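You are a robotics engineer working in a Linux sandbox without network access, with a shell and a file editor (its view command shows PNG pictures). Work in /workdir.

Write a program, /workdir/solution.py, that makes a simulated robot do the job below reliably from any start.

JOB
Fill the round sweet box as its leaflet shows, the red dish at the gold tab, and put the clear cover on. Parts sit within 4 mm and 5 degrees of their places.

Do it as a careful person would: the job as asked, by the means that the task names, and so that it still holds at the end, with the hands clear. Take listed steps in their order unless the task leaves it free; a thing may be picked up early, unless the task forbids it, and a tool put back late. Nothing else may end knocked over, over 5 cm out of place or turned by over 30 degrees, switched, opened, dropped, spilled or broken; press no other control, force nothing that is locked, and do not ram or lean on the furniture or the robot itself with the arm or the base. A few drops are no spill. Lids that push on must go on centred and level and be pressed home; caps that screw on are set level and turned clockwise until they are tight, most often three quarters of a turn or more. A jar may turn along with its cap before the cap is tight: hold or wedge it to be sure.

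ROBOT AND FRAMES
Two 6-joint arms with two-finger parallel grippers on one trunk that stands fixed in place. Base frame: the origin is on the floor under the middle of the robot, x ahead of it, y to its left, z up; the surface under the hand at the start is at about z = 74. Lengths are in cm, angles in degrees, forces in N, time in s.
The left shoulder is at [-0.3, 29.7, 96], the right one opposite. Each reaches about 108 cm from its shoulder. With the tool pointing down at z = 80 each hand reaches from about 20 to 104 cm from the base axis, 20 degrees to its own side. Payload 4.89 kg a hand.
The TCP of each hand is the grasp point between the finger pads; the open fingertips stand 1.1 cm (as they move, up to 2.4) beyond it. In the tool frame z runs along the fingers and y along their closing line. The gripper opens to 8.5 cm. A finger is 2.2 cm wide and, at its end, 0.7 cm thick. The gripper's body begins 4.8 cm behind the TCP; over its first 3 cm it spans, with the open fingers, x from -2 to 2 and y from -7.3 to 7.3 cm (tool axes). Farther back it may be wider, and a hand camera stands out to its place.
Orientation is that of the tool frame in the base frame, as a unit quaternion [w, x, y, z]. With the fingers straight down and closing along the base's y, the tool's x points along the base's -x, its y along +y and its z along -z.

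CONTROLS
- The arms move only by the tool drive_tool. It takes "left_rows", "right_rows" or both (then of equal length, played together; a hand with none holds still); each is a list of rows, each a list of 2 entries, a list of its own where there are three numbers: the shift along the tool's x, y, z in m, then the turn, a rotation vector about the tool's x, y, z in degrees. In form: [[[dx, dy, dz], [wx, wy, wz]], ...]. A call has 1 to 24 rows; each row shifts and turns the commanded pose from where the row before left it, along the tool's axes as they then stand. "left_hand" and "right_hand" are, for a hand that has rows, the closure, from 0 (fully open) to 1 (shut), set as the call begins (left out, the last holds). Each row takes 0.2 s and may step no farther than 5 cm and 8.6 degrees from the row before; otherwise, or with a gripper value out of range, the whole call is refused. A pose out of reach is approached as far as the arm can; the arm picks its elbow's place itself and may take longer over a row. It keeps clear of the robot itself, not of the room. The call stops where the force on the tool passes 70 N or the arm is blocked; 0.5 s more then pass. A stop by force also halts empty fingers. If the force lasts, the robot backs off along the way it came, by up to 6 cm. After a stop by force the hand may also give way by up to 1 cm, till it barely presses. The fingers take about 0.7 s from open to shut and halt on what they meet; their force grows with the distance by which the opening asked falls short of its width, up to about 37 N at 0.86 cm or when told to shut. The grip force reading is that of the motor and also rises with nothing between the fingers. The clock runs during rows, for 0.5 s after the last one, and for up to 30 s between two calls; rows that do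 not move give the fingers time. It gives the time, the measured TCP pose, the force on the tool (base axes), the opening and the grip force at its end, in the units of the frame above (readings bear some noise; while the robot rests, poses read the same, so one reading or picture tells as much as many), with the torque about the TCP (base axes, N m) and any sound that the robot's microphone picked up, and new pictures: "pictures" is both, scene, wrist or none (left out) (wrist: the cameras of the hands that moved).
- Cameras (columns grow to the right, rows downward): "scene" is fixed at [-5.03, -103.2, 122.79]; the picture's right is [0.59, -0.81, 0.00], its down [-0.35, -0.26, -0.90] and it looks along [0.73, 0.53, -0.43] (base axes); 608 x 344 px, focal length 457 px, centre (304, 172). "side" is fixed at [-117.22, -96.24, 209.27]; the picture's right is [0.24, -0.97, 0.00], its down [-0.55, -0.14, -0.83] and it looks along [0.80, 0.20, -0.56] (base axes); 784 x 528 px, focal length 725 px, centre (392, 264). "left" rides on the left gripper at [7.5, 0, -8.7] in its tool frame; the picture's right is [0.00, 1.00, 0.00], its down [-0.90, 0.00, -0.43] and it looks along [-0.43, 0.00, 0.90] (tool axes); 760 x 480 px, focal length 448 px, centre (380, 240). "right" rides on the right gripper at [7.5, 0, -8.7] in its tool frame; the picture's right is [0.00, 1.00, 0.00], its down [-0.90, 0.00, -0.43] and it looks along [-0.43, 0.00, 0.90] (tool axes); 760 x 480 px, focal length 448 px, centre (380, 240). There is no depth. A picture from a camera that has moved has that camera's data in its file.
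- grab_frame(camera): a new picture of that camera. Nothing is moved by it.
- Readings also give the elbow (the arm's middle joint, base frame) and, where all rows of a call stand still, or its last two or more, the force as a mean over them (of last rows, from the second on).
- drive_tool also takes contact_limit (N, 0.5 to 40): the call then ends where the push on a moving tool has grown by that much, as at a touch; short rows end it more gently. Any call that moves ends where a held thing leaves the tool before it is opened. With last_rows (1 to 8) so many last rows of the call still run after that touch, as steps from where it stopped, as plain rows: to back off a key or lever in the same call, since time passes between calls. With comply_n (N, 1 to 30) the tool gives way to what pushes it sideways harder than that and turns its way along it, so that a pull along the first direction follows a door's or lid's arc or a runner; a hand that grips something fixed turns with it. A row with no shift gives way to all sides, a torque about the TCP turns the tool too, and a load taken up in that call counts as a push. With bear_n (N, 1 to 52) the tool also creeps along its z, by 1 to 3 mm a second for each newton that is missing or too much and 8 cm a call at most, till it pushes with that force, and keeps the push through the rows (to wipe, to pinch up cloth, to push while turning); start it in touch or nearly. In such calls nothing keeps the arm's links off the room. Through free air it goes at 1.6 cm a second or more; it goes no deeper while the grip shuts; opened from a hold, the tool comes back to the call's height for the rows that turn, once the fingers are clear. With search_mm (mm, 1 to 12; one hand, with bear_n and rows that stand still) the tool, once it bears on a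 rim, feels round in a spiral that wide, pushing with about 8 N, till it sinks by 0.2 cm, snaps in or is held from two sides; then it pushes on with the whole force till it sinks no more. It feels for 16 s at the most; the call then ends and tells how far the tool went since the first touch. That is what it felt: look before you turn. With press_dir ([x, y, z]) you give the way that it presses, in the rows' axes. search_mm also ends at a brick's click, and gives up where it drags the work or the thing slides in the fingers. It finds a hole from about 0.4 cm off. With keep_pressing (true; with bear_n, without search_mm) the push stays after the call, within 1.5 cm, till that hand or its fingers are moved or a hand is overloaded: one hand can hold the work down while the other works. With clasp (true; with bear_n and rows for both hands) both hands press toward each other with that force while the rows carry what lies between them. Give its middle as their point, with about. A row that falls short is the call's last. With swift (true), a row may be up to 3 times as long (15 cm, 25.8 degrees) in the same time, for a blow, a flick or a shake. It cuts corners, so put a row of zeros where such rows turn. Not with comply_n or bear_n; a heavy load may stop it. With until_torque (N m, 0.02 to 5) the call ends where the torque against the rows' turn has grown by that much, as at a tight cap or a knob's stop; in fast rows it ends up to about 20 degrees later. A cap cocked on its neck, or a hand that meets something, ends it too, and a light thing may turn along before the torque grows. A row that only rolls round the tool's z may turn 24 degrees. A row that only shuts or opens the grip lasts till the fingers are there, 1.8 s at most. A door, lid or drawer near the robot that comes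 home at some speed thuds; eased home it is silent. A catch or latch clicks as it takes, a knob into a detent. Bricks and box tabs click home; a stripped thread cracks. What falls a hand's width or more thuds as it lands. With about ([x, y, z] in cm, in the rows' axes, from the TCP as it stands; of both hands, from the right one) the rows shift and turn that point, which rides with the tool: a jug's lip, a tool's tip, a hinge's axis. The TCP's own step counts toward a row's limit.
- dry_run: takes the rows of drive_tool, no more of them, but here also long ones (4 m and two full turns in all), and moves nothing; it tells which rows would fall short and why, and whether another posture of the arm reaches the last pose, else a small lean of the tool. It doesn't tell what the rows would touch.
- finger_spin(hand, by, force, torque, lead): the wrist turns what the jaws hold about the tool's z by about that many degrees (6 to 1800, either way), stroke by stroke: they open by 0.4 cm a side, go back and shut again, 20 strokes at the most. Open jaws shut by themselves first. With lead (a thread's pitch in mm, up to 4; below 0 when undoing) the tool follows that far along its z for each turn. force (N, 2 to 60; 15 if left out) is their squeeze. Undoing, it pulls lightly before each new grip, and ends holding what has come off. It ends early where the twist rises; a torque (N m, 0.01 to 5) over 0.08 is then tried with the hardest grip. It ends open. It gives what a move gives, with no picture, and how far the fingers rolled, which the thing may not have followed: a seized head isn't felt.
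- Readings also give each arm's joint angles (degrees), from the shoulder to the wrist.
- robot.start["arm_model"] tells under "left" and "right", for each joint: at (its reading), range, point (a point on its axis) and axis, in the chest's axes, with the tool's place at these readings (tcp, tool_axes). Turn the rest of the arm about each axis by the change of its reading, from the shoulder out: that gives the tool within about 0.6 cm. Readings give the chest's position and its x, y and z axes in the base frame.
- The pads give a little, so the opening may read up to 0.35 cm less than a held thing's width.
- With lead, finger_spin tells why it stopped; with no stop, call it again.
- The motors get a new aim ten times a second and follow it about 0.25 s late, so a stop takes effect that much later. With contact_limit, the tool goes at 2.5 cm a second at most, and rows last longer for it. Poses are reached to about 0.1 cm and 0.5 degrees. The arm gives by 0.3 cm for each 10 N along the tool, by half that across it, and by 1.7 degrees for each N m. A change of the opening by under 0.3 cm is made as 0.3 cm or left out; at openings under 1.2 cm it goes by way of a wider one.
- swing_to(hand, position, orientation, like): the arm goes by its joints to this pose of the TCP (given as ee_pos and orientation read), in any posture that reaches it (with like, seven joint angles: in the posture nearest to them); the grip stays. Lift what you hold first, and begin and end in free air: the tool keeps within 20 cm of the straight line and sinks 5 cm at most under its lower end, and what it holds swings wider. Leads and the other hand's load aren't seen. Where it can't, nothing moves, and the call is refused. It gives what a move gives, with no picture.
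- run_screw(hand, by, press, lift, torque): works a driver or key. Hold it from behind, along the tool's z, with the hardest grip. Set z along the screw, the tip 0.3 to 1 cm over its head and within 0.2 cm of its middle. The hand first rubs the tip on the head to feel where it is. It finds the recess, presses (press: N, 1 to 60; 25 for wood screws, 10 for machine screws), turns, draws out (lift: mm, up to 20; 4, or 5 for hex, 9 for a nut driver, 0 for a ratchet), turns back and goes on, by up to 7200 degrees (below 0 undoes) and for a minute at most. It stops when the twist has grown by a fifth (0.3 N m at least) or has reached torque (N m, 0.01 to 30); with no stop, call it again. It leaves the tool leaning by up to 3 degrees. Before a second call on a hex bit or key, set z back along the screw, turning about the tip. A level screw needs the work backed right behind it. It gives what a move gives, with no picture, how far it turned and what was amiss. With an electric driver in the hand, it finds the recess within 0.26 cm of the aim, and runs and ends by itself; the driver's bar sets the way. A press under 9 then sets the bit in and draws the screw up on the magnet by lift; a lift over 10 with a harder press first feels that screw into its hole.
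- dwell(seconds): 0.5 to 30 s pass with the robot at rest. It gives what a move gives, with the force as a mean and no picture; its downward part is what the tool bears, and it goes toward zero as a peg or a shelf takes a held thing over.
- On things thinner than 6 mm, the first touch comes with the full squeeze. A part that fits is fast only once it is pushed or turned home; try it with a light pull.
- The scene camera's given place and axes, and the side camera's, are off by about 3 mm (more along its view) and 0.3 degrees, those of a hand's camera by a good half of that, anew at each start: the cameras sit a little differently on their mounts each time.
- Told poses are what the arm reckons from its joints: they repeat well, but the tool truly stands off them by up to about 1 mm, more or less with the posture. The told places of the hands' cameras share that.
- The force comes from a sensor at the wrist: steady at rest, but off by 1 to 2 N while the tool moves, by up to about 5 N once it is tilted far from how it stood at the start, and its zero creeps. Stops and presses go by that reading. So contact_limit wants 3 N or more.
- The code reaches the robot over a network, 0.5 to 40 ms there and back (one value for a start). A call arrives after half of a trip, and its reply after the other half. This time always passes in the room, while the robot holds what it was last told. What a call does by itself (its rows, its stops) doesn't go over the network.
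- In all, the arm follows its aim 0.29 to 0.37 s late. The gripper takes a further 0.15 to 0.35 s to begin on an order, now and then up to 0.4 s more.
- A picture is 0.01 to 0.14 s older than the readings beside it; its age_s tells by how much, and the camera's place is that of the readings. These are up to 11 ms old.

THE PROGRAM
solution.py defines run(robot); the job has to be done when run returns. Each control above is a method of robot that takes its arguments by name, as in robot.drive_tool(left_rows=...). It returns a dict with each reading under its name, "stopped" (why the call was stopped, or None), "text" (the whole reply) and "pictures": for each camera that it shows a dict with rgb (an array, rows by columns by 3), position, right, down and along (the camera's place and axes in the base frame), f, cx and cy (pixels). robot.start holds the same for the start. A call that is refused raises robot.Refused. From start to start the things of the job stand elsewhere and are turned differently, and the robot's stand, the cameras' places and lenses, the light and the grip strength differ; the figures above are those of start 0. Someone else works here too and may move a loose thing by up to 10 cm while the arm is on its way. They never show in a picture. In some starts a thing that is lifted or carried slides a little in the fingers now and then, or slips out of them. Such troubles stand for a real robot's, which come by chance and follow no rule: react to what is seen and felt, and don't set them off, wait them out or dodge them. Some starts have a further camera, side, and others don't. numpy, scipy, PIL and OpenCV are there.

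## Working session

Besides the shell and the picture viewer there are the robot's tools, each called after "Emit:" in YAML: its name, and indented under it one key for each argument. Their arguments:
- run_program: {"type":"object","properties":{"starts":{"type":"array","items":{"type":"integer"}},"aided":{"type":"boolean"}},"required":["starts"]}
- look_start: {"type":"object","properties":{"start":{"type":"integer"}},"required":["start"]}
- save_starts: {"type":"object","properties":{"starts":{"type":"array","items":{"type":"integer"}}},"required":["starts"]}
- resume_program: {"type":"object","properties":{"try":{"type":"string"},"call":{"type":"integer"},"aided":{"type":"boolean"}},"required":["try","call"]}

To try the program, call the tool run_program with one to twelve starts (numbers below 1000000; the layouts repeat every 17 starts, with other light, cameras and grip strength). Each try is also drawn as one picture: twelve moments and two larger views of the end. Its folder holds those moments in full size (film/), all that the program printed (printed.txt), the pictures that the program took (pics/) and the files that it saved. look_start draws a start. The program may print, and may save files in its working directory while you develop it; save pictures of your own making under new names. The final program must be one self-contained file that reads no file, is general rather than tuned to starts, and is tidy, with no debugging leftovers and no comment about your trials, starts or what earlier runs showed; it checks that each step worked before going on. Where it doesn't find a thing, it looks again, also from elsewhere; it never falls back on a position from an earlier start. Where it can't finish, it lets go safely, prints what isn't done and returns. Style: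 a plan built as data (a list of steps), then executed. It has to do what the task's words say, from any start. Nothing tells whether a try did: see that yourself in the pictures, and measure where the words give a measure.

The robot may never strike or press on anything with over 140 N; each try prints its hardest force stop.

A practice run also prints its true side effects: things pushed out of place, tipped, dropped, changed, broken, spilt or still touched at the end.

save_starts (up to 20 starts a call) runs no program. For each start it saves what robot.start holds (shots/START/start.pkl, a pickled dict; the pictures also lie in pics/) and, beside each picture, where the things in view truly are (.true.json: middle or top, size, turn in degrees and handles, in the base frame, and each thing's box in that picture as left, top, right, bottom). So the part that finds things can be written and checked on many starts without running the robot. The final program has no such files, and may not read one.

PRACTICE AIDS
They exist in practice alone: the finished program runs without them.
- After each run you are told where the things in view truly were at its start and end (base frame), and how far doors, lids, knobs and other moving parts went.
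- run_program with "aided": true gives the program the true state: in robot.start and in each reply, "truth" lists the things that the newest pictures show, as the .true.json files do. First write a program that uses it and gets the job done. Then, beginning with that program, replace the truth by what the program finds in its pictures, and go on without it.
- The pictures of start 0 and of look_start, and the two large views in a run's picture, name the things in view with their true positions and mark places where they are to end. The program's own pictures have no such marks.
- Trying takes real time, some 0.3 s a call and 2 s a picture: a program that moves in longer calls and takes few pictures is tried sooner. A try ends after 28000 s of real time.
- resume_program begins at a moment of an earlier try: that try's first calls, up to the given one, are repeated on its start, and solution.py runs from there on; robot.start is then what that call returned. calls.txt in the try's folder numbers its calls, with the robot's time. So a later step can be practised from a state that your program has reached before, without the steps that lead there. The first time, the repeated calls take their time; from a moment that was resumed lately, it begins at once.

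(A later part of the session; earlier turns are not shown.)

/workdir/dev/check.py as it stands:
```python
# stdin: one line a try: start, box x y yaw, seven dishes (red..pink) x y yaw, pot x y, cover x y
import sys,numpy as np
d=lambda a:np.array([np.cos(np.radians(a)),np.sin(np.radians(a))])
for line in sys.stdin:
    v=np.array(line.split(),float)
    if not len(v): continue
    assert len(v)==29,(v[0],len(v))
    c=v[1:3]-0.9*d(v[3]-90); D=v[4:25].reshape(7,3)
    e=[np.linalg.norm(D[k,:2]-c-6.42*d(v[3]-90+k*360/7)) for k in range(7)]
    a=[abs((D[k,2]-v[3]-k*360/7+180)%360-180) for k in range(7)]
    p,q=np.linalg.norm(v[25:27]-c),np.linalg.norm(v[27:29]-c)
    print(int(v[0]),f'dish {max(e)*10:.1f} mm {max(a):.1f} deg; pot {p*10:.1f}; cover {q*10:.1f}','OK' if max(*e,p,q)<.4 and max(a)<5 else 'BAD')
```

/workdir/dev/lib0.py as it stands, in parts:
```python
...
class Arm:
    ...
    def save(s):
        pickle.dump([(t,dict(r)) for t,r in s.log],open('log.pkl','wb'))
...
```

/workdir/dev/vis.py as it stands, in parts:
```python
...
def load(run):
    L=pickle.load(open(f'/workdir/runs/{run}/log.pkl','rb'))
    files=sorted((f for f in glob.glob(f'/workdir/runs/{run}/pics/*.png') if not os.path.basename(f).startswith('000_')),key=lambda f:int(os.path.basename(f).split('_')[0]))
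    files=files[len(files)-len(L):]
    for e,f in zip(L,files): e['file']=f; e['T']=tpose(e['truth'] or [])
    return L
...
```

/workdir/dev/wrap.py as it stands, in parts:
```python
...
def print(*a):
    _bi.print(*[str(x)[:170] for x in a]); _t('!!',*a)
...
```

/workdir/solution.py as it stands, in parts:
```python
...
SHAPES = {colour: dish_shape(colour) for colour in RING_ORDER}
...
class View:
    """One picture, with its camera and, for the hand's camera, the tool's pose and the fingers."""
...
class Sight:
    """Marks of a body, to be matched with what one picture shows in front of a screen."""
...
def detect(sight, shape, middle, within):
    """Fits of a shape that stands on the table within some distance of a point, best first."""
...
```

Emit:
run_program:
  starts: [5110,5111,5112,5113,5114,5115,5116,5117,5118,5119,5120,5121]
  aided: false

```text
start 5110: the program ran to its end; ended at 438 s after 199 calls; force stops 0; side effects: none; picture: runs/019_start5110/film.png
truly, at the start (base frame, cm): round enamel box middle [62.8, -57.2, 75.1], turned -129.0 degrees; red sweet dish middle [39.8, -53.9, 75.9], turned -148.0 degrees; orange sweet dish middle [76.7, -28.0, 75.9], turned -131.0 degrees; yellow sweet dish middle [82.7, -46.9, 75.9], turned -31.0 degrees; green sweet dish middle [71.9, -21.4, 75.9], turned 33.0 degrees; blue sweet dish middle [28.1, -68.3, 75.9], turned 103.0 degrees; purple sweet dish middle [91.9, -31.8, 75.9], turned 178.0 degrees; pink sweet dish middle [71.6, -38.1, 75.9], turned 139.0 degrees; white centre pot middle [58.8, -33.7, 76.6], turned -68.0 degrees; clear cover middle [48.4, -84.0, 78.3], turned 155.0 degrees
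truly, at the end (base frame, cm): round enamel box middle [62.8, -57.2, 75.1], turned -129.0 degrees; red sweet dish middle [58.5, -53.7, 76.6], turned -129.0 degrees; orange sweet dish middle [57.3, -59.2, 76.6], turned -77.0 degrees; yellow sweet dish middle [60.7, -63.5, 76.6], turned -26.0 degrees; green sweet dish middle [66.2, -63.6, 76.6], turned 26.0 degrees; blue sweet dish middle [69.8, -59.2, 76.6], turned 77.0 degrees; purple sweet dish middle [68.5, -53.8, 76.6], turned 128.0 degrees; pink sweet dish middle [63.5, -51.4, 76.6], turned -180.0 degrees; white centre pot middle [63.5, -57.8, 77.3], turned -68.0 degrees; clear cover middle [63.5, -57.7, 79.0], turned 155.0 degrees; sweet box leaflet middle [88.8, -71.8, 87.3], turned -133.0 degrees
put the yellow dish in: the yellow part is no longer between the fingers
The box is filled and covered.

start 5111: the program ran to its end; ended at 454 s after 207 calls; force stops 0; side effects: none; picture: runs/019_start5111/film.png
truly, at the start (base frame, cm): round enamel box middle [63.6, -52.7, 75.1], turned -132.0 degrees; red sweet dish middle [41.2, -66.0, 75.9], turned -6.0 degrees; orange sweet dish middle [76.0, -19.9, 75.9], turned -112.0 degrees; yellow sweet dish middle [87.0, -50.4, 75.9], turned 118.0 degrees; green sweet dish middle [69.7, -31.4, 75.9], turned 131.0 degrees; blue sweet dish middle [27.6, -74.3, 75.9], turned -117.0 degrees; purple sweet dish middle [89.1, -37.6, 75.9], turned 56.0 degrees; pink sweet dish middle [80.2, -34.7, 75.9], turned -130.0 degrees; white centre pot middle [49.9, -37.5, 76.6], turned -65.0 degrees; clear cover middle [50.9, -83.3, 78.3], turned -43.0 degrees
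truly, at the end (base frame, cm): round enamel box middle [63.6, -52.7, 75.1], turned -132.0 degrees; red sweet dish middle [59.4, -49.1, 76.6], turned -132.0 degrees; orange sweet dish middle [58.0, -54.4, 76.6], turned -80.0 degrees; yellow sweet dish middle [61.1, -58.9, 76.6], turned -29.0 degrees; green sweet dish middle [66.6, -59.2, 76.6], turned 23.0 degrees; blue sweet dish middle [70.4, -55.1, 76.6], turned 74.0 degrees; purple sweet dish middle [69.5, -49.6, 76.6], turned 126.0 degrees; pink sweet dish middle [64.6, -46.8, 76.6], turned 177.0 degrees; white centre pot middle [64.3, -53.3, 77.3], turned -62.0 degrees; clear cover middle [64.2, -53.4, 79.0], turned -42.0 degrees; sweet box leaflet middle [91.5, -70.8, 87.3], turned -134.0 degrees
put the cover on: stopped in row 7 (right hand): the held thing left the tool; the commanded pose is now the measured one
The box is filled and covered.

start 5112: the program ran to its end; ended at 407 s after 191 calls; force stops 0; side effects: none; picture: runs/019_start5112/film.png
truly, at the start (base frame, cm): round enamel box middle [61.7, -57.6, 75.1], turned -137.0 degrees; red sweet dish middle [40.1, -50.9, 75.9], turned 54.0 degrees; orange sweet dish middle [72.4, -25.5, 75.9], turned -128.0 degrees; yellow sweet dish middle [86.7, -46.8, 75.9], turned -161.0 degrees; green sweet dish middle [62.7, -32.6, 75.9], turned -68.0 degrees; blue sweet dish middle [34.7, -60.1, 75.9], turned -54.0 degrees; purple sweet dish middle [86.3, -30.8, 75.9], turned -86.0 degrees; pink sweet dish middle [72.0, -39.9, 75.9], turned -147.0 degrees; white centre pot middle [88.3, -17.9, 76.6], turned -117.0 degrees; clear cover middle [43.9, -77.4, 78.3], turned -134.0 degrees; spray bottle middle [17.7, -105.4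, 93.5], turned -30.0 degrees
truly, at the end (base frame, cm): round enamel box middle [61.7, -57.6, 75.1], turned -137.0 degrees; red sweet dish middle [57.9, -53.6, 76.6], turned -136.0 degrees; orange sweet dish middle [56.0, -58.8, 76.6], turned -86.0 degrees; yellow sweet dish middle [58.7, -63.5, 76.6], turned -34.0 degrees; green sweet dish middle [64.2, -64.3, 76.6], turned 17.0 degrees; blue sweet dish middle [68.3, -60.6, 76.6], turned 69.0 degrees; purple sweet dish middle [67.8, -55.0, 76.6], turned 121.0 degrees; pink sweet dish middle [63.2, -51.9, 76.6], turned 172.0 degrees; white centre pot middle [62.3, -58.2, 77.3], turned -118.0 degrees; clear cover middle [62.4, -58.3, 79.0], turned -134.0 degrees; sweet box leaflet middle [74.7, -82.6, 87.3], turned -129.0 degrees
The box is filled and covered.

start 5113: the program ran to its end; ended at 449 s after 199 calls; force stops 0; side effects: none; picture: runs/019_start5113/film.png
truly, at the start (base frame, cm): round enamel box middle [62.3, -53.1, 75.1], turned -135.0 degrees; red sweet dish middle [46.5, -60.4, 75.9], turned -142.0 degrees; orange sweet dish middle [83.8, -28.6, 75.9], turned -106.0 degrees; yellow sweet dish middle [82.3, -46.5, 75.9], turned -84.0 degrees; green sweet dish middle [66.6, -26.1, 75.9], turned 77.0 degrees; blue sweet dish middle [31.5, -62.8, 75.9], turned -107.0 degrees; purple sweet dish middle [88.0, -38.4, 75.9], turned 46.0 degrees; pink sweet dish middle [72.7, -35.0, 75.9], turned 75.0 degrees; white centre pot middle [92.4, -22.0, 76.6], turned 76.0 degrees; clear cover middle [42.5, -80.1, 78.3], turned -47.0 degrees; spray bottle middle [17.7, -105.4, 93.5], turned -30.0 degrees; price scale cord middle [-5.1, -78.8, 81.2]
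truly, at the end (base frame, cm): round enamel box middle [64.1, -53.0, 75.1], turned -135.0 degrees; red sweet dish middle [60.3, -49.0, 76.6], turned -135.0 degrees; orange sweet dish middle [58.5, -54.3, 76.6], turned -84.0 degrees; yellow sweet dish middle [61.3, -59.0, 76.6], turned -32.0 degrees; green sweet dish middle [66.8, -59.7, 76.6], turned 19.0 degrees; blue sweet dish middle [70.7, -55.8, 76.6], turned 70.0 degrees; purple sweet dish middle [70.1, -50.3, 76.6], turned 122.0 degrees; pink sweet dish middle [65.4, -47.3, 76.6], turned 173.0 degrees; white centre pot middle [64.7, -53.6, 77.3], turned 76.0 degrees; clear cover middle [64.8, -53.5, 79.0], turned -48.0 degrees; sweet box leaflet middle [86.0, -76.3, 87.3], turned -135.0 degrees
put the orange dish in: the orange part is not held
The box is filled and covered.

start 5114: the program ran to its end; ended at 515 s after 229 calls; force stops 0; side effects: none; picture: runs/019_start5114/film.png
truly, at the start (base frame, cm): round enamel box middle [66.0, -57.2, 75.1], turned -134.0 degrees; red sweet dish middle [43.1, -58.8, 75.9], turned 48.0 degrees; orange sweet dish middle [86.2, -22.8, 75.9], turned -71.0 degrees; yellow sweet dish middle [87.8, -48.1, 75.9], turned -174.0 degrees; green sweet dish middle [68.4, -27.5, 75.9], turned 177.0 degrees; blue sweet dish middle [24.6, -73.5, 75.9], turned 176.0 degrees; purple sweet dish middle [96.6, -27.9, 75.9], turned -94.0 degrees; pink sweet dish middle [59.2, -38.6, 75.9], turned -166.0 degrees; white centre pot middle [81.9, -11.2, 76.6], turned 115.0 degrees; clear cover middle [45.9, -80.0, 78.3], turned -139.0 degrees
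truly, at the end (base frame, cm): round enamel box middle [66.0, -57.2, 75.1], turned -134.0 degrees; red sweet dish middle [62.1, -53.3, 76.6], turned -135.0 degrees; orange sweet dish middle [60.3, -58.6, 76.6], turned -83.0 degrees; yellow sweet dish middle [63.2, -63.3, 76.6], turned -31.0 degrees; green sweet dish middle [68.8, -63.8, 76.6], turned 20.0 degrees; blue sweet dish middle [72.7, -59.8, 76.6], turned 71.0 degrees; purple sweet dish middle [72.0, -54.3, 76.6], turned 122.0 degrees; pink sweet dish middle [67.3, -51.4, 76.6], turned 174.0 degrees; white centre pot middle [66.7, -57.8, 77.3], turned 115.0 degrees; clear cover middle [66.7, -57.7, 79.0], turned -139.0 degrees; sweet box leaflet middle [87.6, -75.1, 87.3], turned -139.0 degrees
put the green dish in: stopped in row 8 (right hand): the held thing left the tool; the commanded pose is now the measured one
put the green dish in: stopped in row 6 (right hand): the held thing left the tool; the commanded pose is now the measured one
The box is filled and covered.

start 5115: the program ran to its end; ended at 504 s after 230 calls; force stops 0; side effects: none; picture: runs/019_start5115/film.png
truly, at the start (base frame, cm): round enamel box middle [64.2, -54.3, 75.1], turned -135.0 degrees; red sweet dish middle [40.3, -56.2, 75.9], turned -173.0 degrees; orange sweet dish middle [84.9, -29.6, 75.9], turned -145.0 degrees; yellow sweet dish middle [84.0, -51.4, 75.9], turned 126.0 degrees; green sweet dish middle [58.4, -32.2, 75.9], turned -147.0 degrees; blue sweet dish middle [33.9, -64.9, 75.9], turned -62.0 degrees; purple sweet dish middle [87.7, -40.7, 75.9], turned -117.0 degrees; pink sweet dish middle [72.3, -39.1, 75.9], turned -134.0 degrees; white centre pot middle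 [72.2, -25.5, 76.6], turned -158.0 degrees; clear cover middle [47.5, -75.6, 78.3], turned -45.0 degrees
truly, at the end (base frame, cm): round enamel box middle [64.2, -54.4, 75.1], turned -135.0 degrees; red sweet dish middle [60.4, -50.5, 76.6], turned -135.0 degrees; orange sweet dish middle [58.5, -55.8, 76.6], turned -83.0 degrees; yellow sweet dish middle [61.5, -60.4, 76.6], turned -32.0 degrees; green sweet dish middle [67.0, -61.0, 76.6], turned 20.0 degrees; blue sweet dish middle [71.0, -57.2, 76.6], turned 71.0 degrees; purple sweet dish middle [70.3, -51.5, 76.6], turned 123.0 degrees; pink sweet dish middle [65.6, -48.7, 76.6], turned 174.0 degrees; white centre pot middle [64.9, -55.0, 77.3], turned -159.0 degrees; clear cover middle [65.0, -55.0, 79.0], turned -45.0 degrees; sweet box leaflet middle [87.1, -71.9, 87.3], turned -137.0 degrees
truly, parts that move: spray bottle trigger turns from 0 (shut) to 20 (open) degrees: -0 at the start, -0 to -0 on the way, -0 at the end
put the yellow dish in: the yellow part is no longer between the fingers
put the yellow dish in: the fingers touched something on their way to the yellow part
The box is filled and covered.

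start 5116: the program ran to its end; ended at 476 s after 221 calls; force stops 0; side effects: none; picture: runs/019_start5116/film.png
truly, at the start (base frame, cm): round enamel box middle [63.6, -53.9, 75.1], turned -53.0 degrees; red sweet dish middle [38.0, -56.0, 75.9], turned -31.0 degrees; orange sweet dish middle [82.9, -31.4, 75.9], turned 139.0 degrees; yellow sweet dish middle [84.2, -47.5, 75.9], turned -98.0 degrees; green sweet dish middle [57.8, -33.2, 75.9], turned -153.0 degrees; blue sweet dish middle [31.4, -63.1, 75.9], turned 28.0 degrees; purple sweet dish middle [90.6, -27.1, 75.9], turned 147.0 degrees; pink sweet dish middle [74.1, -34.4, 75.9], turned 130.0 degrees; white centre pot middle [70.8, -23.2, 76.6], turned 159.0 degrees; clear cover middle [44.7, -82.8, 78.3], turned -115.0 degrees; sweet box leaflet middle [88.6, -70.0, 87.3], turned -134.0 degrees
truly, at the end (base frame, cm): round enamel box middle [63.6, -53.9, 75.1], turned -53.0 degrees; red sweet dish middle [59.3, -57.2, 76.6], turned -52.0 degrees; orange sweet dish middle [64.4, -59.9, 76.6], turned -2.0 degrees; yellow sweet dish middle [69.3, -57.6, 76.6], turned 51.0 degrees; green sweet dish middle [70.6, -52.0, 76.6], turned 102.0 degrees; blue sweet dish middle [67.2, -47.6, 76.6], turned 153.0 degrees; purple sweet dish middle [61.7, -47.5, 76.6], turned -155.0 degrees; pink sweet dish middle [58.2, -51.8, 76.6], turned -104.0 degrees; white centre pot middle [64.4, -53.3, 77.3], turned 159.0 degrees; clear cover middle [64.4, -53.3, 79.0], turned -115.0 degrees; sweet box leaflet middle [88.6, -70.0, 87.3], turned -134.0 degrees
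put the yellow dish in: the yellow part is no longer between the fingers
The box is filled and covered.

start 5117: the program ran to its end; ended at 598 s after 251 calls; force stops 0; side effects: none; picture: runs/019_start5117/film.png
truly, at the start (base frame, cm): round enamel box middle [62.7, -56.5, 75.1], turned 46.0 degrees; red sweet dish middle [41.8, -49.3, 75.9], turned -84.0 degrees; orange sweet dish middle [78.7, -19.2, 75.9], turned 33.0 degrees; yellow sweet dish middle [88.1, -48.2, 75.9], turned 91.0 degrees; green sweet dish middle [66.0, -29.5, 75.9], turned 129.0 degrees; blue sweet dish middle [32.8, -62.9, 75.9], turned -21.0 degrees; purple sweet dish middle [93.1, -38.1, 75.9], turned 97.0 degrees; pink sweet dish middle [79.0, -39.5, 75.9], turned -81.0 degrees; white centre pot middle [91.6, -20.1, 76.6], turned 107.0 degrees; clear cover middle [45.9, -78.0, 78.3], turned -133.0 degrees; sweet box leaflet middle [85.9, -75.7, 87.3], turned -137.0 degrees
truly, at the end (base frame, cm): round enamel box middle [62.7, -56.6, 75.1], turned 46.0 degrees; red sweet dish middle [66.7, -60.4, 76.6], turned 45.0 degrees; orange sweet dish middle [68.4, -55.2, 76.6], turned 97.0 degrees; yellow sweet dish middle [65.4, -50.5, 76.6], turned 148.0 degrees; green sweet dish middle [59.9, -49.9, 76.6], turned -160.0 degrees; blue sweet dish middle [56.0, -53.9, 76.6], turned -109.0 degrees; purple sweet dish middle [56.6, -59.4, 76.6], turned -57.0 degrees; pink sweet dish middle [61.4, -62.3, 76.6], turned -6.0 degrees; white centre pot middle [62.0, -55.9, 77.3], turned 107.0 degrees; clear cover middle [62.0, -55.9, 79.0], turned -134.0 degrees; sweet box leaflet middle [85.9, -75.7, 87.3], turned -137.0 degrees
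truly, parts that move: spray bottle trigger turns from 0 (shut) to 20 (open) degrees: -0 at the start, -0 to -0 on the way, -0 at the end
put the purple dish in: stopped in row 17 (right hand): the held thing left the tool; the commanded pose is now the measured one
put the purple dish in: stopped in row 7 (right hand): the held thing left the tool; the commanded pose is now the measured one
The box is filled and covered.

start 5118: the program ran to its end; ended at 573 s after 254 calls; force stops 0; side effects: none; picture: runs/019_start5118/film.png
truly, at the start (base frame, cm): round enamel box middle [62.6, -55.3, 75.1], turned -136.0 degrees; red sweet dish middle [37.2, -54.9, 75.9], turned -34.0 degrees; orange sweet dish middle [79.5, -30.5, 75.9], turned 111.0 degrees; yellow sweet dish middle [84.1, -40.6, 75.9], turned -24.0 degrees; green sweet dish middle [63.1, -30.7, 75.9], turned 56.0 degrees; blue sweet dish middle [32.0, -63.8, 75.9], turned -15.0 degrees; purple sweet dish middle [94.7, -34.9, 75.9], turned -13.0 degrees; pink sweet dish middle [70.8, -38.9, 75.9], turned 43.0 degrees; white centre pot middle [83.3, -16.7, 76.6], turned 11.0 degrees; clear cover middle [46.8, -75.8, 78.3], turned -133.0 degrees
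truly, at the end (base frame, cm): round enamel box middle [62.6, -55.3, 75.1], turned -136.0 degrees; red sweet dish middle [58.7, -51.3, 76.6], turned -136.0 degrees; orange sweet dish middle [56.9, -56.5, 76.6], turned -84.0 degrees; yellow sweet dish middle [59.6, -61.3, 76.6], turned -33.0 degrees; green sweet dish middle [65.2, -62.0, 76.6], turned 18.0 degrees; blue sweet dish middle [69.3, -58.1, 76.6], turned 70.0 degrees; purple sweet dish middle [68.7, -52.7, 76.6], turned 121.0 degrees; pink sweet dish middle [64.0, -49.6, 76.6], turned 173.0 degrees; white centre pot middle [63.3, -55.9, 77.3], turned 10.0 degrees; clear cover middle [63.3, -55.9, 79.0], turned -134.0 degrees; sweet box leaflet middle [85.3, -72.9, 87.3], turned -127.0 degrees
put the green dish in: stopped in row 4 (right hand): the held thing left the tool; the commanded pose is now the measured one
put the green dish in: stopped in row 11 (right hand): the held thing left the tool; the commanded pose is now the measured one
put the pot in the middle: stopped in row 9 (right hand): the held thing left the tool; the commanded pose is now the measured one
The box is filled and covered.

start 5119: the program ran to its end; ended at 533 s after 238 calls; force stops 0; side effects: none; picture: runs/019_start5119/film.png
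truly, at the start (base frame, cm): round enamel box middle [64.3, -54.8, 75.1], turned 44.0 degrees; red sweet dish middle [32.1, -60.9, 75.9], turned 122.0 degrees; orange sweet dish middle [82.4, -23.8, 75.9], turned -157.0 degrees; yellow sweet dish middle [85.3, -39.9, 75.9], turned 175.0 degrees; green sweet dish middle [64.9, -28.8, 75.9], turned -103.0 degrees; blue sweet dish middle [23.2, -66.0, 75.9], turned 32.0 degrees; purple sweet dish middle [99.1, -31.6, 75.9], turned -19.0 degrees; pink sweet dish middle [71.9, -39.7, 75.9], turned -40.0 degrees; white centre pot middle [71.2, -17.9, 76.6], turned -56.0 degrees; clear cover middle [46.0, -73.7, 78.3], turned 144.0 degrees; price scale plug middle [4.4, -83.3, 89.0], turned -45.0 degrees; spray bottle trigger middle [14.5, -103.5, 102.5], turned to -0.0 degrees (shut 0.0, open 20.0); spray bottle middle [17.7, -105.4, 93.5], turned -30.0 degrees; price scale cord middle [-5.1, -78.8, 81.2]; sponge middle [2.1, -101.1, 81.6]
truly, at the end (base frame, cm): round enamel box middle [64.3, -54.8, 75.1], turned 44.0 degrees; red sweet dish middle [68.1, -58.7, 76.6], turned 44.0 degrees; orange sweet dish middle [70.0, -53.5, 76.6], turned 96.0 degrees; yellow sweet dish middle [67.1, -48.8, 76.6], turned 147.0 degrees; green sweet dish middle [61.7, -48.1, 76.6], turned -161.0 degrees; blue sweet dish middle [57.7, -52.1, 76.6], turned -110.0 degrees; purple sweet dish middle [58.3, -57.5, 76.6], turned -59.0 degrees; pink sweet dish middle [62.9, -60.5, 76.6], turned -7.0 degrees; white centre pot middle [63.8, -54.2, 77.3], turned -56.0 degrees; clear cover middle [63.8, -54.2, 79.0], turned 144.0 degrees; sweet box leaflet middle [85.0, -71.5, 87.3], turned -142.0 degrees
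truly, parts that move: spray bottle trigger turns from 0 (shut) to 20 (open) degrees: -0 at the start, -0 to -0 on the way, -0 at the end
put the pink dish in: stopped in row 8 (right hand): the held thing left the tool; the commanded pose is now the measured one
put the purple dish in: stopped in row 9 (right hand): the held thing left the tool; the commanded pose is now the measured one
The box is filled and covered.

start 5120: the program ran to its end; ended at 450 s after 193 calls; force stops 0; side effects: none; picture: runs/019_start5120/film.png
truly, at the start (base frame, cm): round enamel box middle [60.9, -64.2, 75.1], turned -140.0 degrees; red sweet dish middle [37.1, -61.7, 75.9], turned 102.0 degrees; orange sweet dish middle [89.4, -28.9, 75.9], turned -71.0 degrees; yellow sweet dish middle [87.5, -51.9, 75.9], turned -104.0 degrees; green sweet dish middle [66.0, -34.0, 75.9], turned -14.0 degrees; blue sweet dish middle [27.2, -72.6, 75.9], turned 174.0 degrees; purple sweet dish middle [80.3, -38.5, 75.9], turned 116.0 degrees; pink sweet dish middle [71.4, -45.4, 75.9], turned -90.0 degrees; white centre pot middle [75.7, -24.9, 76.6], turned 35.0 degrees; clear cover middle [40.2, -83.6, 78.3], turned -137.0 degrees; spray bottle middle [17.7, -112.4, 93.5], turned -30.0 degrees
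truly, at the end (base frame, cm): round enamel box middle [60.9, -64.2, 75.1], turned -140.0 degrees; red sweet dish middle [57.4, -60.0, 76.6], turned -140.0 degrees; orange sweet dish middle [55.1, -65.1, 76.6], turned -88.0 degrees; yellow sweet dish middle [57.5, -70.0, 76.6], turned -38.0 degrees; green sweet dish middle [63.0, -71.1, 76.6], turned 14.0 degrees; blue sweet dish middle [67.2, -67.6, 76.6], turned 66.0 degrees; purple sweet dish middle [67.1, -62.1, 76.6], turned 117.0 degrees; pink sweet dish middle [62.7, -58.7, 76.6], turned 168.0 degrees; white centre pot middle [61.5, -64.9, 77.3], turned 35.0 degrees; clear cover middle [61.5, -65.0, 79.0], turned -137.0 degrees; sweet box leaflet middle [84.2, -81.0, 87.3], turned -130.0 degrees
The box is filled and covered.

start 5121: the program ran to its end; ended at 385 s after 181 calls; force stops 0; side effects: none; picture: runs/019_start5121/film.png
truly, at the start (base frame, cm): round enamel box middle [65.1, -58.2, 75.1], turned 142.0 degrees; red sweet dish middle [42.9, -50.0, 75.9], turned 166.0 degrees; orange sweet dish middle [88.7, -20.3, 75.9], turned 74.0 degrees; yellow sweet dish middle [82.2, -47.0, 75.9], turned 86.0 degrees; green sweet dish middle [66.1, -27.6, 75.9], turned -72.0 degrees; blue sweet dish middle [33.1, -56.6, 75.9], turned 94.0 degrees; purple sweet dish middle [93.5, -37.9, 75.9], turned -20.0 degrees; pink sweet dish middle [72.5, -36.2, 75.9], turned 107.0 degrees; white centre pot middle [76.5, -17.1, 76.6], turned -143.0 degrees; clear cover middle [41.9, -72.6, 78.3], turned -134.0 degrees
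truly, at the end (base frame, cm): round enamel box middle [65.1, -58.2, 75.1], turned 142.0 degrees; red sweet dish middle [68.4, -53.9, 76.6], turned 142.0 degrees; orange sweet dish middle [63.1, -52.6, 76.6], turned -166.0 degrees; yellow sweet dish middle [58.8, -56.3, 76.6], turned -115.0 degrees; green sweet dish middle [58.8, -61.9, 76.6], turned -64.0 degrees; blue sweet dish middle [63.1, -65.2, 76.6], turned -12.0 degrees; purple sweet dish middle [68.6, -64.0, 76.6], turned 39.0 degrees; pink sweet dish middle [71.0, -58.8, 76.6], turned 91.0 degrees; white centre pot middle [64.6, -58.9, 77.3], turned -143.0 degrees; clear cover middle [64.5, -59.0, 79.0], turned -134.0 degrees; sweet box leaflet middle [79.8, -81.4, 87.3], turned -134.0 degrees
The box is filled and covered.
```

```bash
cd /workdir && python3 dev/check.py <<'EOF'
5110 62.8 -57.2 -129  58.5 -53.7 -129 57.3 -59.2 -77 60.7 -63.5 -26 66.2 -63.6 26 69.8 -59.2 77 68.5 -53.8 128 63.5 -51.4 -180  63.5 -57.8 63.5 -57.7
5111 63.6 -52.7 -132  59.4 -49.1 -132 58.0 -54.4 -80 61.1 -58.9 -29 66.6 -59.2 23 70.4 -55.1 74 69.5 -49.6 126 64.6 -46.8 177  64.3 -53.3 64.2 -53.4
5112 61.7 -57.6 -137  57.9 -53.6 -136 56.0 -58.8 -86 58.7 -63.5 -34 64.2 -64.3 17 68.3 -60.6 69 67.8 -55.0 121 63.2 -51.9 172  62.3 -58.2 62.4 -58.3
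5113 64.1 -53.0 -135  60.3 -49.0 -135 58.5 -54.3 -84 61.3 -59.0 -32 66.8 -59.7 19 70.7 -55.8 70 70.1 -50.3 122 65.4 -47.3 173  64.7 -53.6 64.8 -53.5
5114 66.0 -57.2 -134  62.1 -53.3 -135 60.3 -58.6 -83 63.2 -63.3 -31 68.8 -63.8 20 72.7 -59.8 71 72.0 -54.3 122 67.3 -51.4 174  66.7 -57.8 66.7 -57.7
5115 64.2 -54.4 -135  60.4 -50.5 -135 58.5 -55.8 -83 61.5 -60.4 -32 67.0 -61.0 20 71.0 -57.2 71 70.3 -51.5 123 65.6 -48.7 174  64.9 -55.0 65.0 -55.0
5116 63.6 -53.9 -53  59.3 -57.2 -52 64.4 -59.9 -2 69.3 -57.6 51 70.6 -52.0 102 67.2 -47.6 153 61.7 -47.5 -155 58.2 -51.8 -104  64.4 -53.3 64.4 -53.3
5117 62.7 -56.6 46  66.7 -60.4 45 68.4 -55.2 97 65.4 -50.5 148 59.9 -49.9 -160 56.0 -53.9 -109 56.6 -59.4 -57 61.4 -62.3 -6  62.0 -55.9 62.0 -55.9
5118 62.6 -55.3 -136  58.7 -51.3 -136 56.9 -56.5 -84 59.6 -61.3 -33 65.2 -62.0 18 69.3 -58.1 70 68.7 -52.7 121 64.0 -49.6 173  63.3 -55.9 63.3 -55.9
5119 64.3 -54.8 44  68.1 -58.7 44 70.0 -53.5 96 67.1 -48.8 147 61.7 -48.1 -161 57.7 -52.1 -110 58.3 -57.5 -59 62.9 -60.5 -7  63.8 -54.2 63.8 -54.2
5120 60.9 -64.2 -140  57.4 -60.0 -140 55.1 -65.1 -88 57.5 -70.0 -38 63.0 -71.1 14 67.2 -67.6 66 67.1 -62.1 117 62.7 -58.7 168  61.5 -64.9 61.5 -65.0
5121 65.1 -58.2 142  68.4 -53.9 142 63.1 -52.6 -166 58.8 -56.3 -115 58.8 -61.9 -64 63.1 -65.2 -12 68.6 -64.0 39 71.0 -58.8 91  64.6 -58.9 64.5 -59.0
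EOF
for d in runs/019_*; do echo "$d: $(grep -c 'left the tool' $d/printed.txt) slips"; done; ls runs/019_start5113; cat runs/019_start5113/calls.txt | cut -c1-200 | sed -n 25,70p
```

```text
5110 dish 0.9 mm 0.7 deg; pot 0.3; cover 0.7 OK
5111 dish 1.4 mm 0.9 deg; pot 0.3; cover 1.2 OK
5112 dish 1.0 mm 1.0 deg; pot 0.6; cover 1.0 OK
5113 dish 1.5 mm 0.7 deg; pot 0.5; cover 1.5 OK
5114 dish 1.3 mm 1.1 deg; pot 0.6; cover 1.4 OK
5115 dish 1.2 mm 0.9 deg; pot 0.7; cover 1.7 OK
5116 dish 2.9 mm 1.1 deg; pot 1.0; cover 1.0 OK
5117 dish 1.1 mm 1.0 deg; pot 0.9; cover 0.9 OK
5118 dish 1.2 mm 0.6 deg; pot 0.9; cover 0.9 OK
5119 dish 1.8 mm 0.7 deg; pot 1.3; cover 1.3 OK
5120 dish 1.7 mm 0.9 deg; pot 0.2; cover 1.1 OK
5121 dish 1.5 mm 0.6 deg; pot 0.5; cover 1.0 OK
runs/019_start5110: 0 slips
runs/019_start5111: 1 slips
runs/019_start5112: 0 slips
runs/019_start5113: 0 slips
runs/019_start5114: 2 slips
runs/019_start5115: 0 slips
runs/019_start5116: 0 slips
runs/019_start5117: 2 slips
runs/019_start5118: 3 slips
runs/019_start5119: 2 slips
runs/019_start5120: 0 slips
runs/019_start5121: 0 slips
calls.txt
film
film.png
pics
printed.txt
solution.py
25 84.0 s drive_tool
26 84.0 s grab_frame
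27 86.1 s drive_tool
28 87.8 s drive_tool
29 91.3 s drive_tool
30 91.3 s grab_frame
31 93.7 s drive_tool
32 96.0 s drive_tool
33 99.5 s drive_tool
34 99.5 s grab_frame
35 101.4 s drive_tool
36 106.5 s drive_tool
37 108.4 s drive_tool
38 110.9 s drive_tool
39 112.6 s drive_tool
40 112.6 s grab_frame
41 114.3 s drive_tool
42 118.6 s drive_tool
43 118.7 s grab_frame
44 120.7 s drive_tool
45 122.4 s drive_tool
46 125.7 s drive_tool
47 125.7 s grab_frame
48 127.9 s drive_tool
49 130.3 s drive_tool
50 134.8 s drive_tool
51 134.8 s grab_frame
52 139.1 s drive_tool
53 140.4 s drive_tool
54 141.9 s drive_tool
55 144.1 s drive_tool
56 145.6 s drive_tool
57 147.5 s drive_tool
58 149.6 s drive_tool
59 152.5 s drive_tool
60 152.5 s grab_frame
61 156.8 s drive_tool
62 156.9 s grab_frame
63 161.6 s drive_tool
64 161.6 s grab_frame
65 174.8 s drive_tool
66 174.8 s grab_frame
67 176.8 s drive_tool
68 178.5 s drive_tool
69 182.0 s drive_tool
70 182.0 s grab_frame
```

View /workdir/runs/019_start5113/film.png

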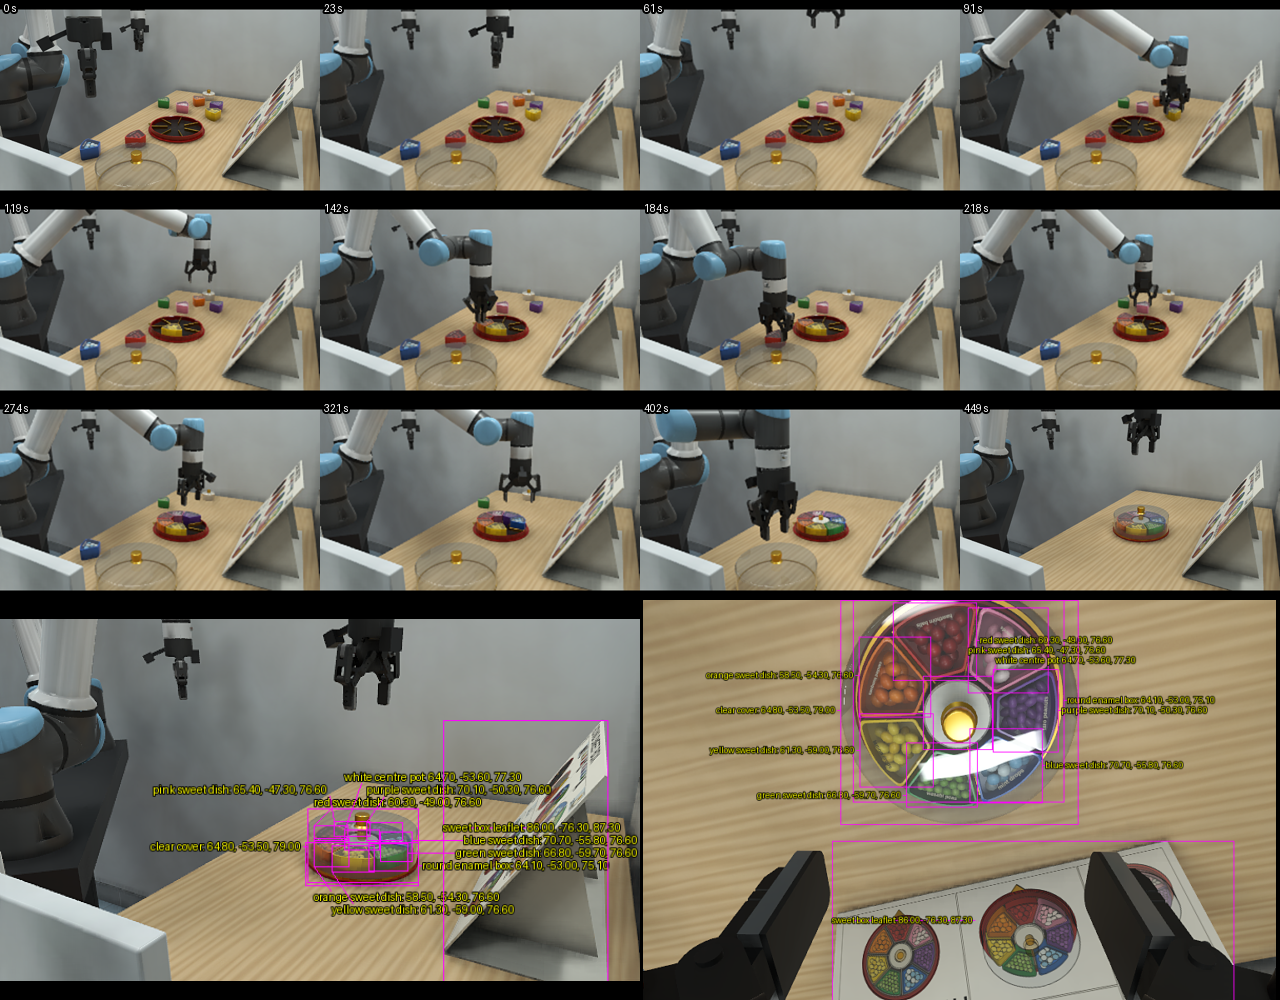

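```bash
cd /workdir && ls runs/019_start5113/pics | grep png | tr '\n' ' '; echo; cat runs/019_start5113/printed.txt; ls runs/019_start5113/film; python3 - <<'EOF'
import glob, json
from PIL import Image, ImageDraw
fs = sorted(glob.glob('/workdir/runs/019_start5113/pics/*_right.png'))
print(len(fs))
for f in fs:
    j = json.load(open(f[:-4] + '.json'))
    print(f.split('/')[-1], {k: j[k] for k in j if k in ('time', 'position')})
    if fs.index(f) > 22: break
EOF
```

```text
000_left.png 000_right.png 000_scene.png 000_side.png 005_right.png 008_right.png 011_right.png 013_right.png 016_right.png 018_right.png 022_right.png 025_right.png 028_right.png 032_right.png 035_right.png 040_right.png 045_right.png 053_right.png 057_right.png 062_right.png 067_right.png 078_right.png 080_right.png 083_right.png 086_right.png 090_right.png 095_right.png 103_right.png 107_right.png 111_right.png 116_right.png 124_right.png 128_right.png 132_right.png 137_right.png 145_right.png 149_right.png 154_right.png 160_right.png 167_right.png 171_right.png 175_right.png 181_right.png 187_right.png 191_right.png 193_right.png 197_right.png 202_right.png 209_right.png 211_right.png 216_right.png 220_right.png 227_right.png 234_right.png 
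put the orange dish in: the orange part is not held
The box is filled and covered.
00_0s.png
01_23s.png
02_61s.png
03_91s.png
04_119s.png
05_142s.png
06_184s.png
07_218s.png
08_274s.png
09_321s.png
10_402s.png
11_449s.png
51
000_right.png {'position': [25.48, -77.23, 108.16]}
005_right.png {'position': [30.42, -70.12, 120.66]}
008_right.png {'position': [25.59, -78.59, 120.66]}
011_right.png {'position': [55.79, -50.81, 108.71]}
013_right.png {'position': [62.23, -61.28, 97.75]}
016_right.png {'position': [56.28, -50.57, 97.68]}
018_right.png {'position': [68.31, -48.4, 97.65]}
022_right.png {'position': [47.17, -20.2, 120.73]}
025_right.png {'position': [35.5, -41.95, 120.64]}
028_right.png {'position': [66.19, -45.71, 120.58]}
032_right.png {'position': [70.95, -77.02, 120.57]}
035_right.png {'position': [81.65, -39.29, 95.14]}
040_right.png {'position': [81.56, -39.13, 86.8]}
045_right.png {'position': [53.34, -55.28, 92.11]}
053_right.png {'position': [53.28, -55.13, 93.36]}
057_right.png {'position': [81.93, -35.97, 95.23]}
062_right.png {'position': [81.77, -35.92, 86.76]}
067_right.png {'position': [57.49, -61.97, 92.85]}
078_right.png {'position': [41.76, -65.72, 105.03]}
080_right.png {'position': [51.02, -36.79, 105.0]}
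083_right.png {'position': [62.71, -56.49, 105.04]}
086_right.png {'position': [52.28, -55.82, 95.18]}
090_right.png {'position': [52.37, -55.74, 86.8]}
095_right.png {'position': [65.57, -44.05, 92.8]}
```

```bash
cd /workdir && python3 - <<'EOF'
from PIL import Image, ImageDraw
names = ['067','078','080','083','086','095']
sheet = Image.new('RGB', (570*3, 360*2))
for k, n in enumerate(names):
    im = Image.open(f'runs/019_start5113/pics/{n}_right.png').convert('RGB').resize((570, 360))
    ImageDraw.Draw(im).text((5, 5), n, fill=(255, 0, 0))
    sheet.paste(im, (570*(k%3), 360*(k//3)))
sheet.save('/tmp/s5113.png')
EOF
```

```text
(no output)
```

View /tmp/s5113.png

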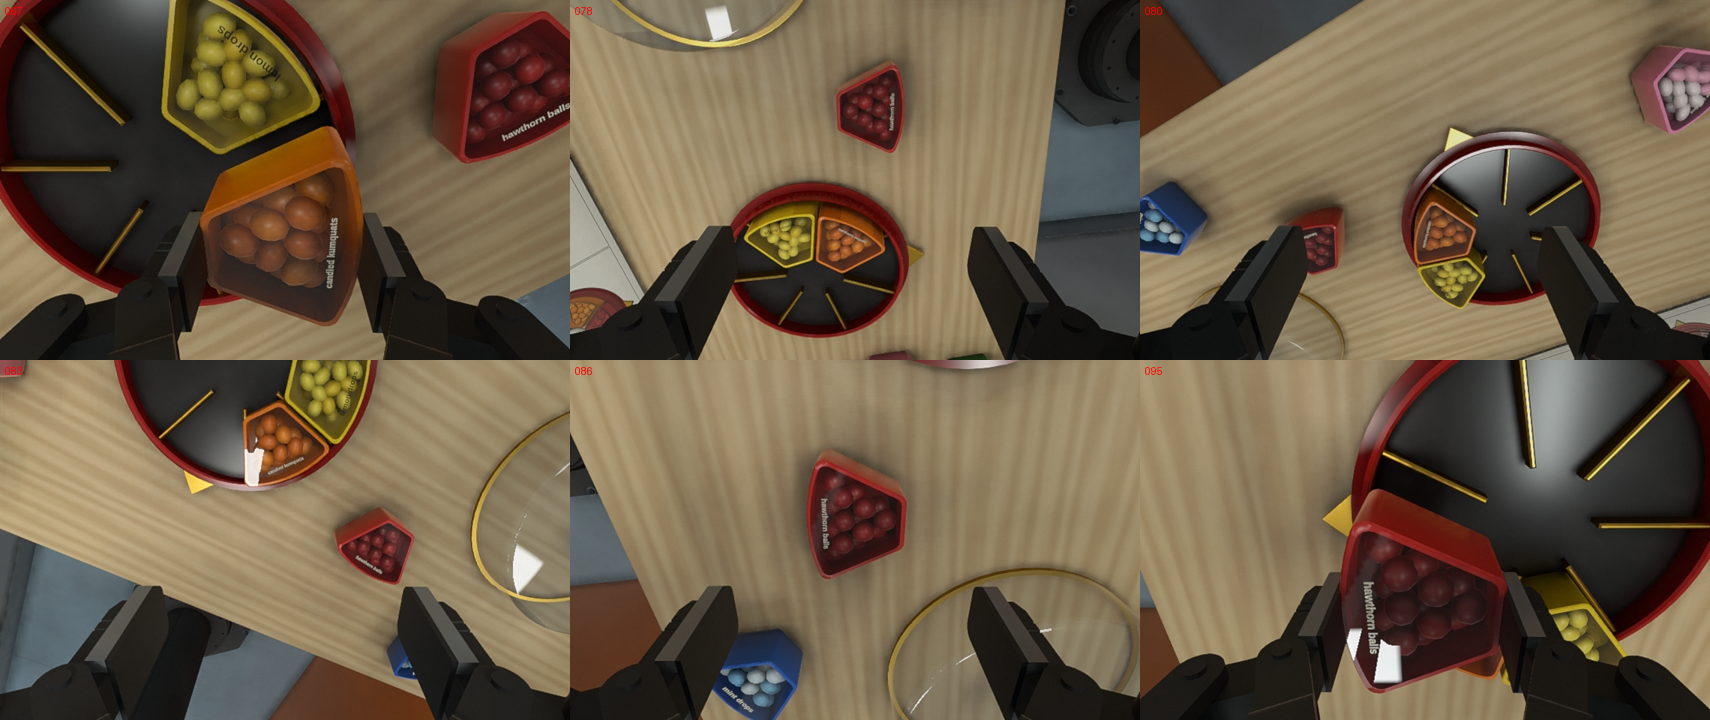

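```bash
cd /workdir && python3 - <<'EOF'
import json, numpy as np
from PIL import Image
import solution as S
for n in ['011','013','016','018','025','028','032','045','053','067','078','080','083','095','103']:
    j = json.load(open(f'runs/019_start5113/pics/{n}_right.json'))
    j['rgb'] = np.array(Image.open(f'runs/019_start5113/pics/{n}_right.png').convert('RGB'))
    if 'f' not in j: print(j.keys()); break
    v = S.View(j)
    sight = S.Sight(v, S.SHAPES['box'].marks, v.fingers)
    fits = S.detect(sight, S.SHAPES['box'], np.array([63.5,-53.7,74]), 8)
    if fits: print(n, fits[0].pose[:2,3].round(2), round(fits[0].score,2), round(fits[0].agreement,2), fits[0].count)
EOF
python3 - <<'EOF'
from PIL import Image
sheet = Image.new('RGB', (1280, 800))
import glob
fs = sorted(glob.glob('/workdir/runs/019_start5113/film/*.png'))
im = Image.open(fs[5]); print(im.size)
im.save('/tmp/f142.png')
EOF
```

```text
011 [ 62.77 -53.74] 0.62 0.77 196
013 [ 62.95 -54.03] 0.63 0.5 140
016 [ 62.67 -53.7 ] 0.56 0.47 124
018 [ 63.07 -53.57] 0.66 0.51 145
025 [ 62.68 -53.82] 0.77 0.87 259
028 [ 62.77 -53.88] 0.29 0.98 43
032 [ 63.06 -53.96] 0.78 0.93 283
045 [ 62.73 -53.83] 0.4 0.33 79
053 [ 62.61 -53.81] 0.46 0.36 91
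067 [ 62.9  -54.21] 0.33 0.28 68
078 [ 64.26 -53.89] 0.62 0.6 180
080 [ 64.53 -53.5 ] 0.56 0.54 165
083 [ 64.9  -53.76] 0.47 0.79 124
095 [ 64.71 -53.42] 0.49 0.4 101
103 [ 64.69 -53.41] 0.51 0.44 115
(640, 400)
```

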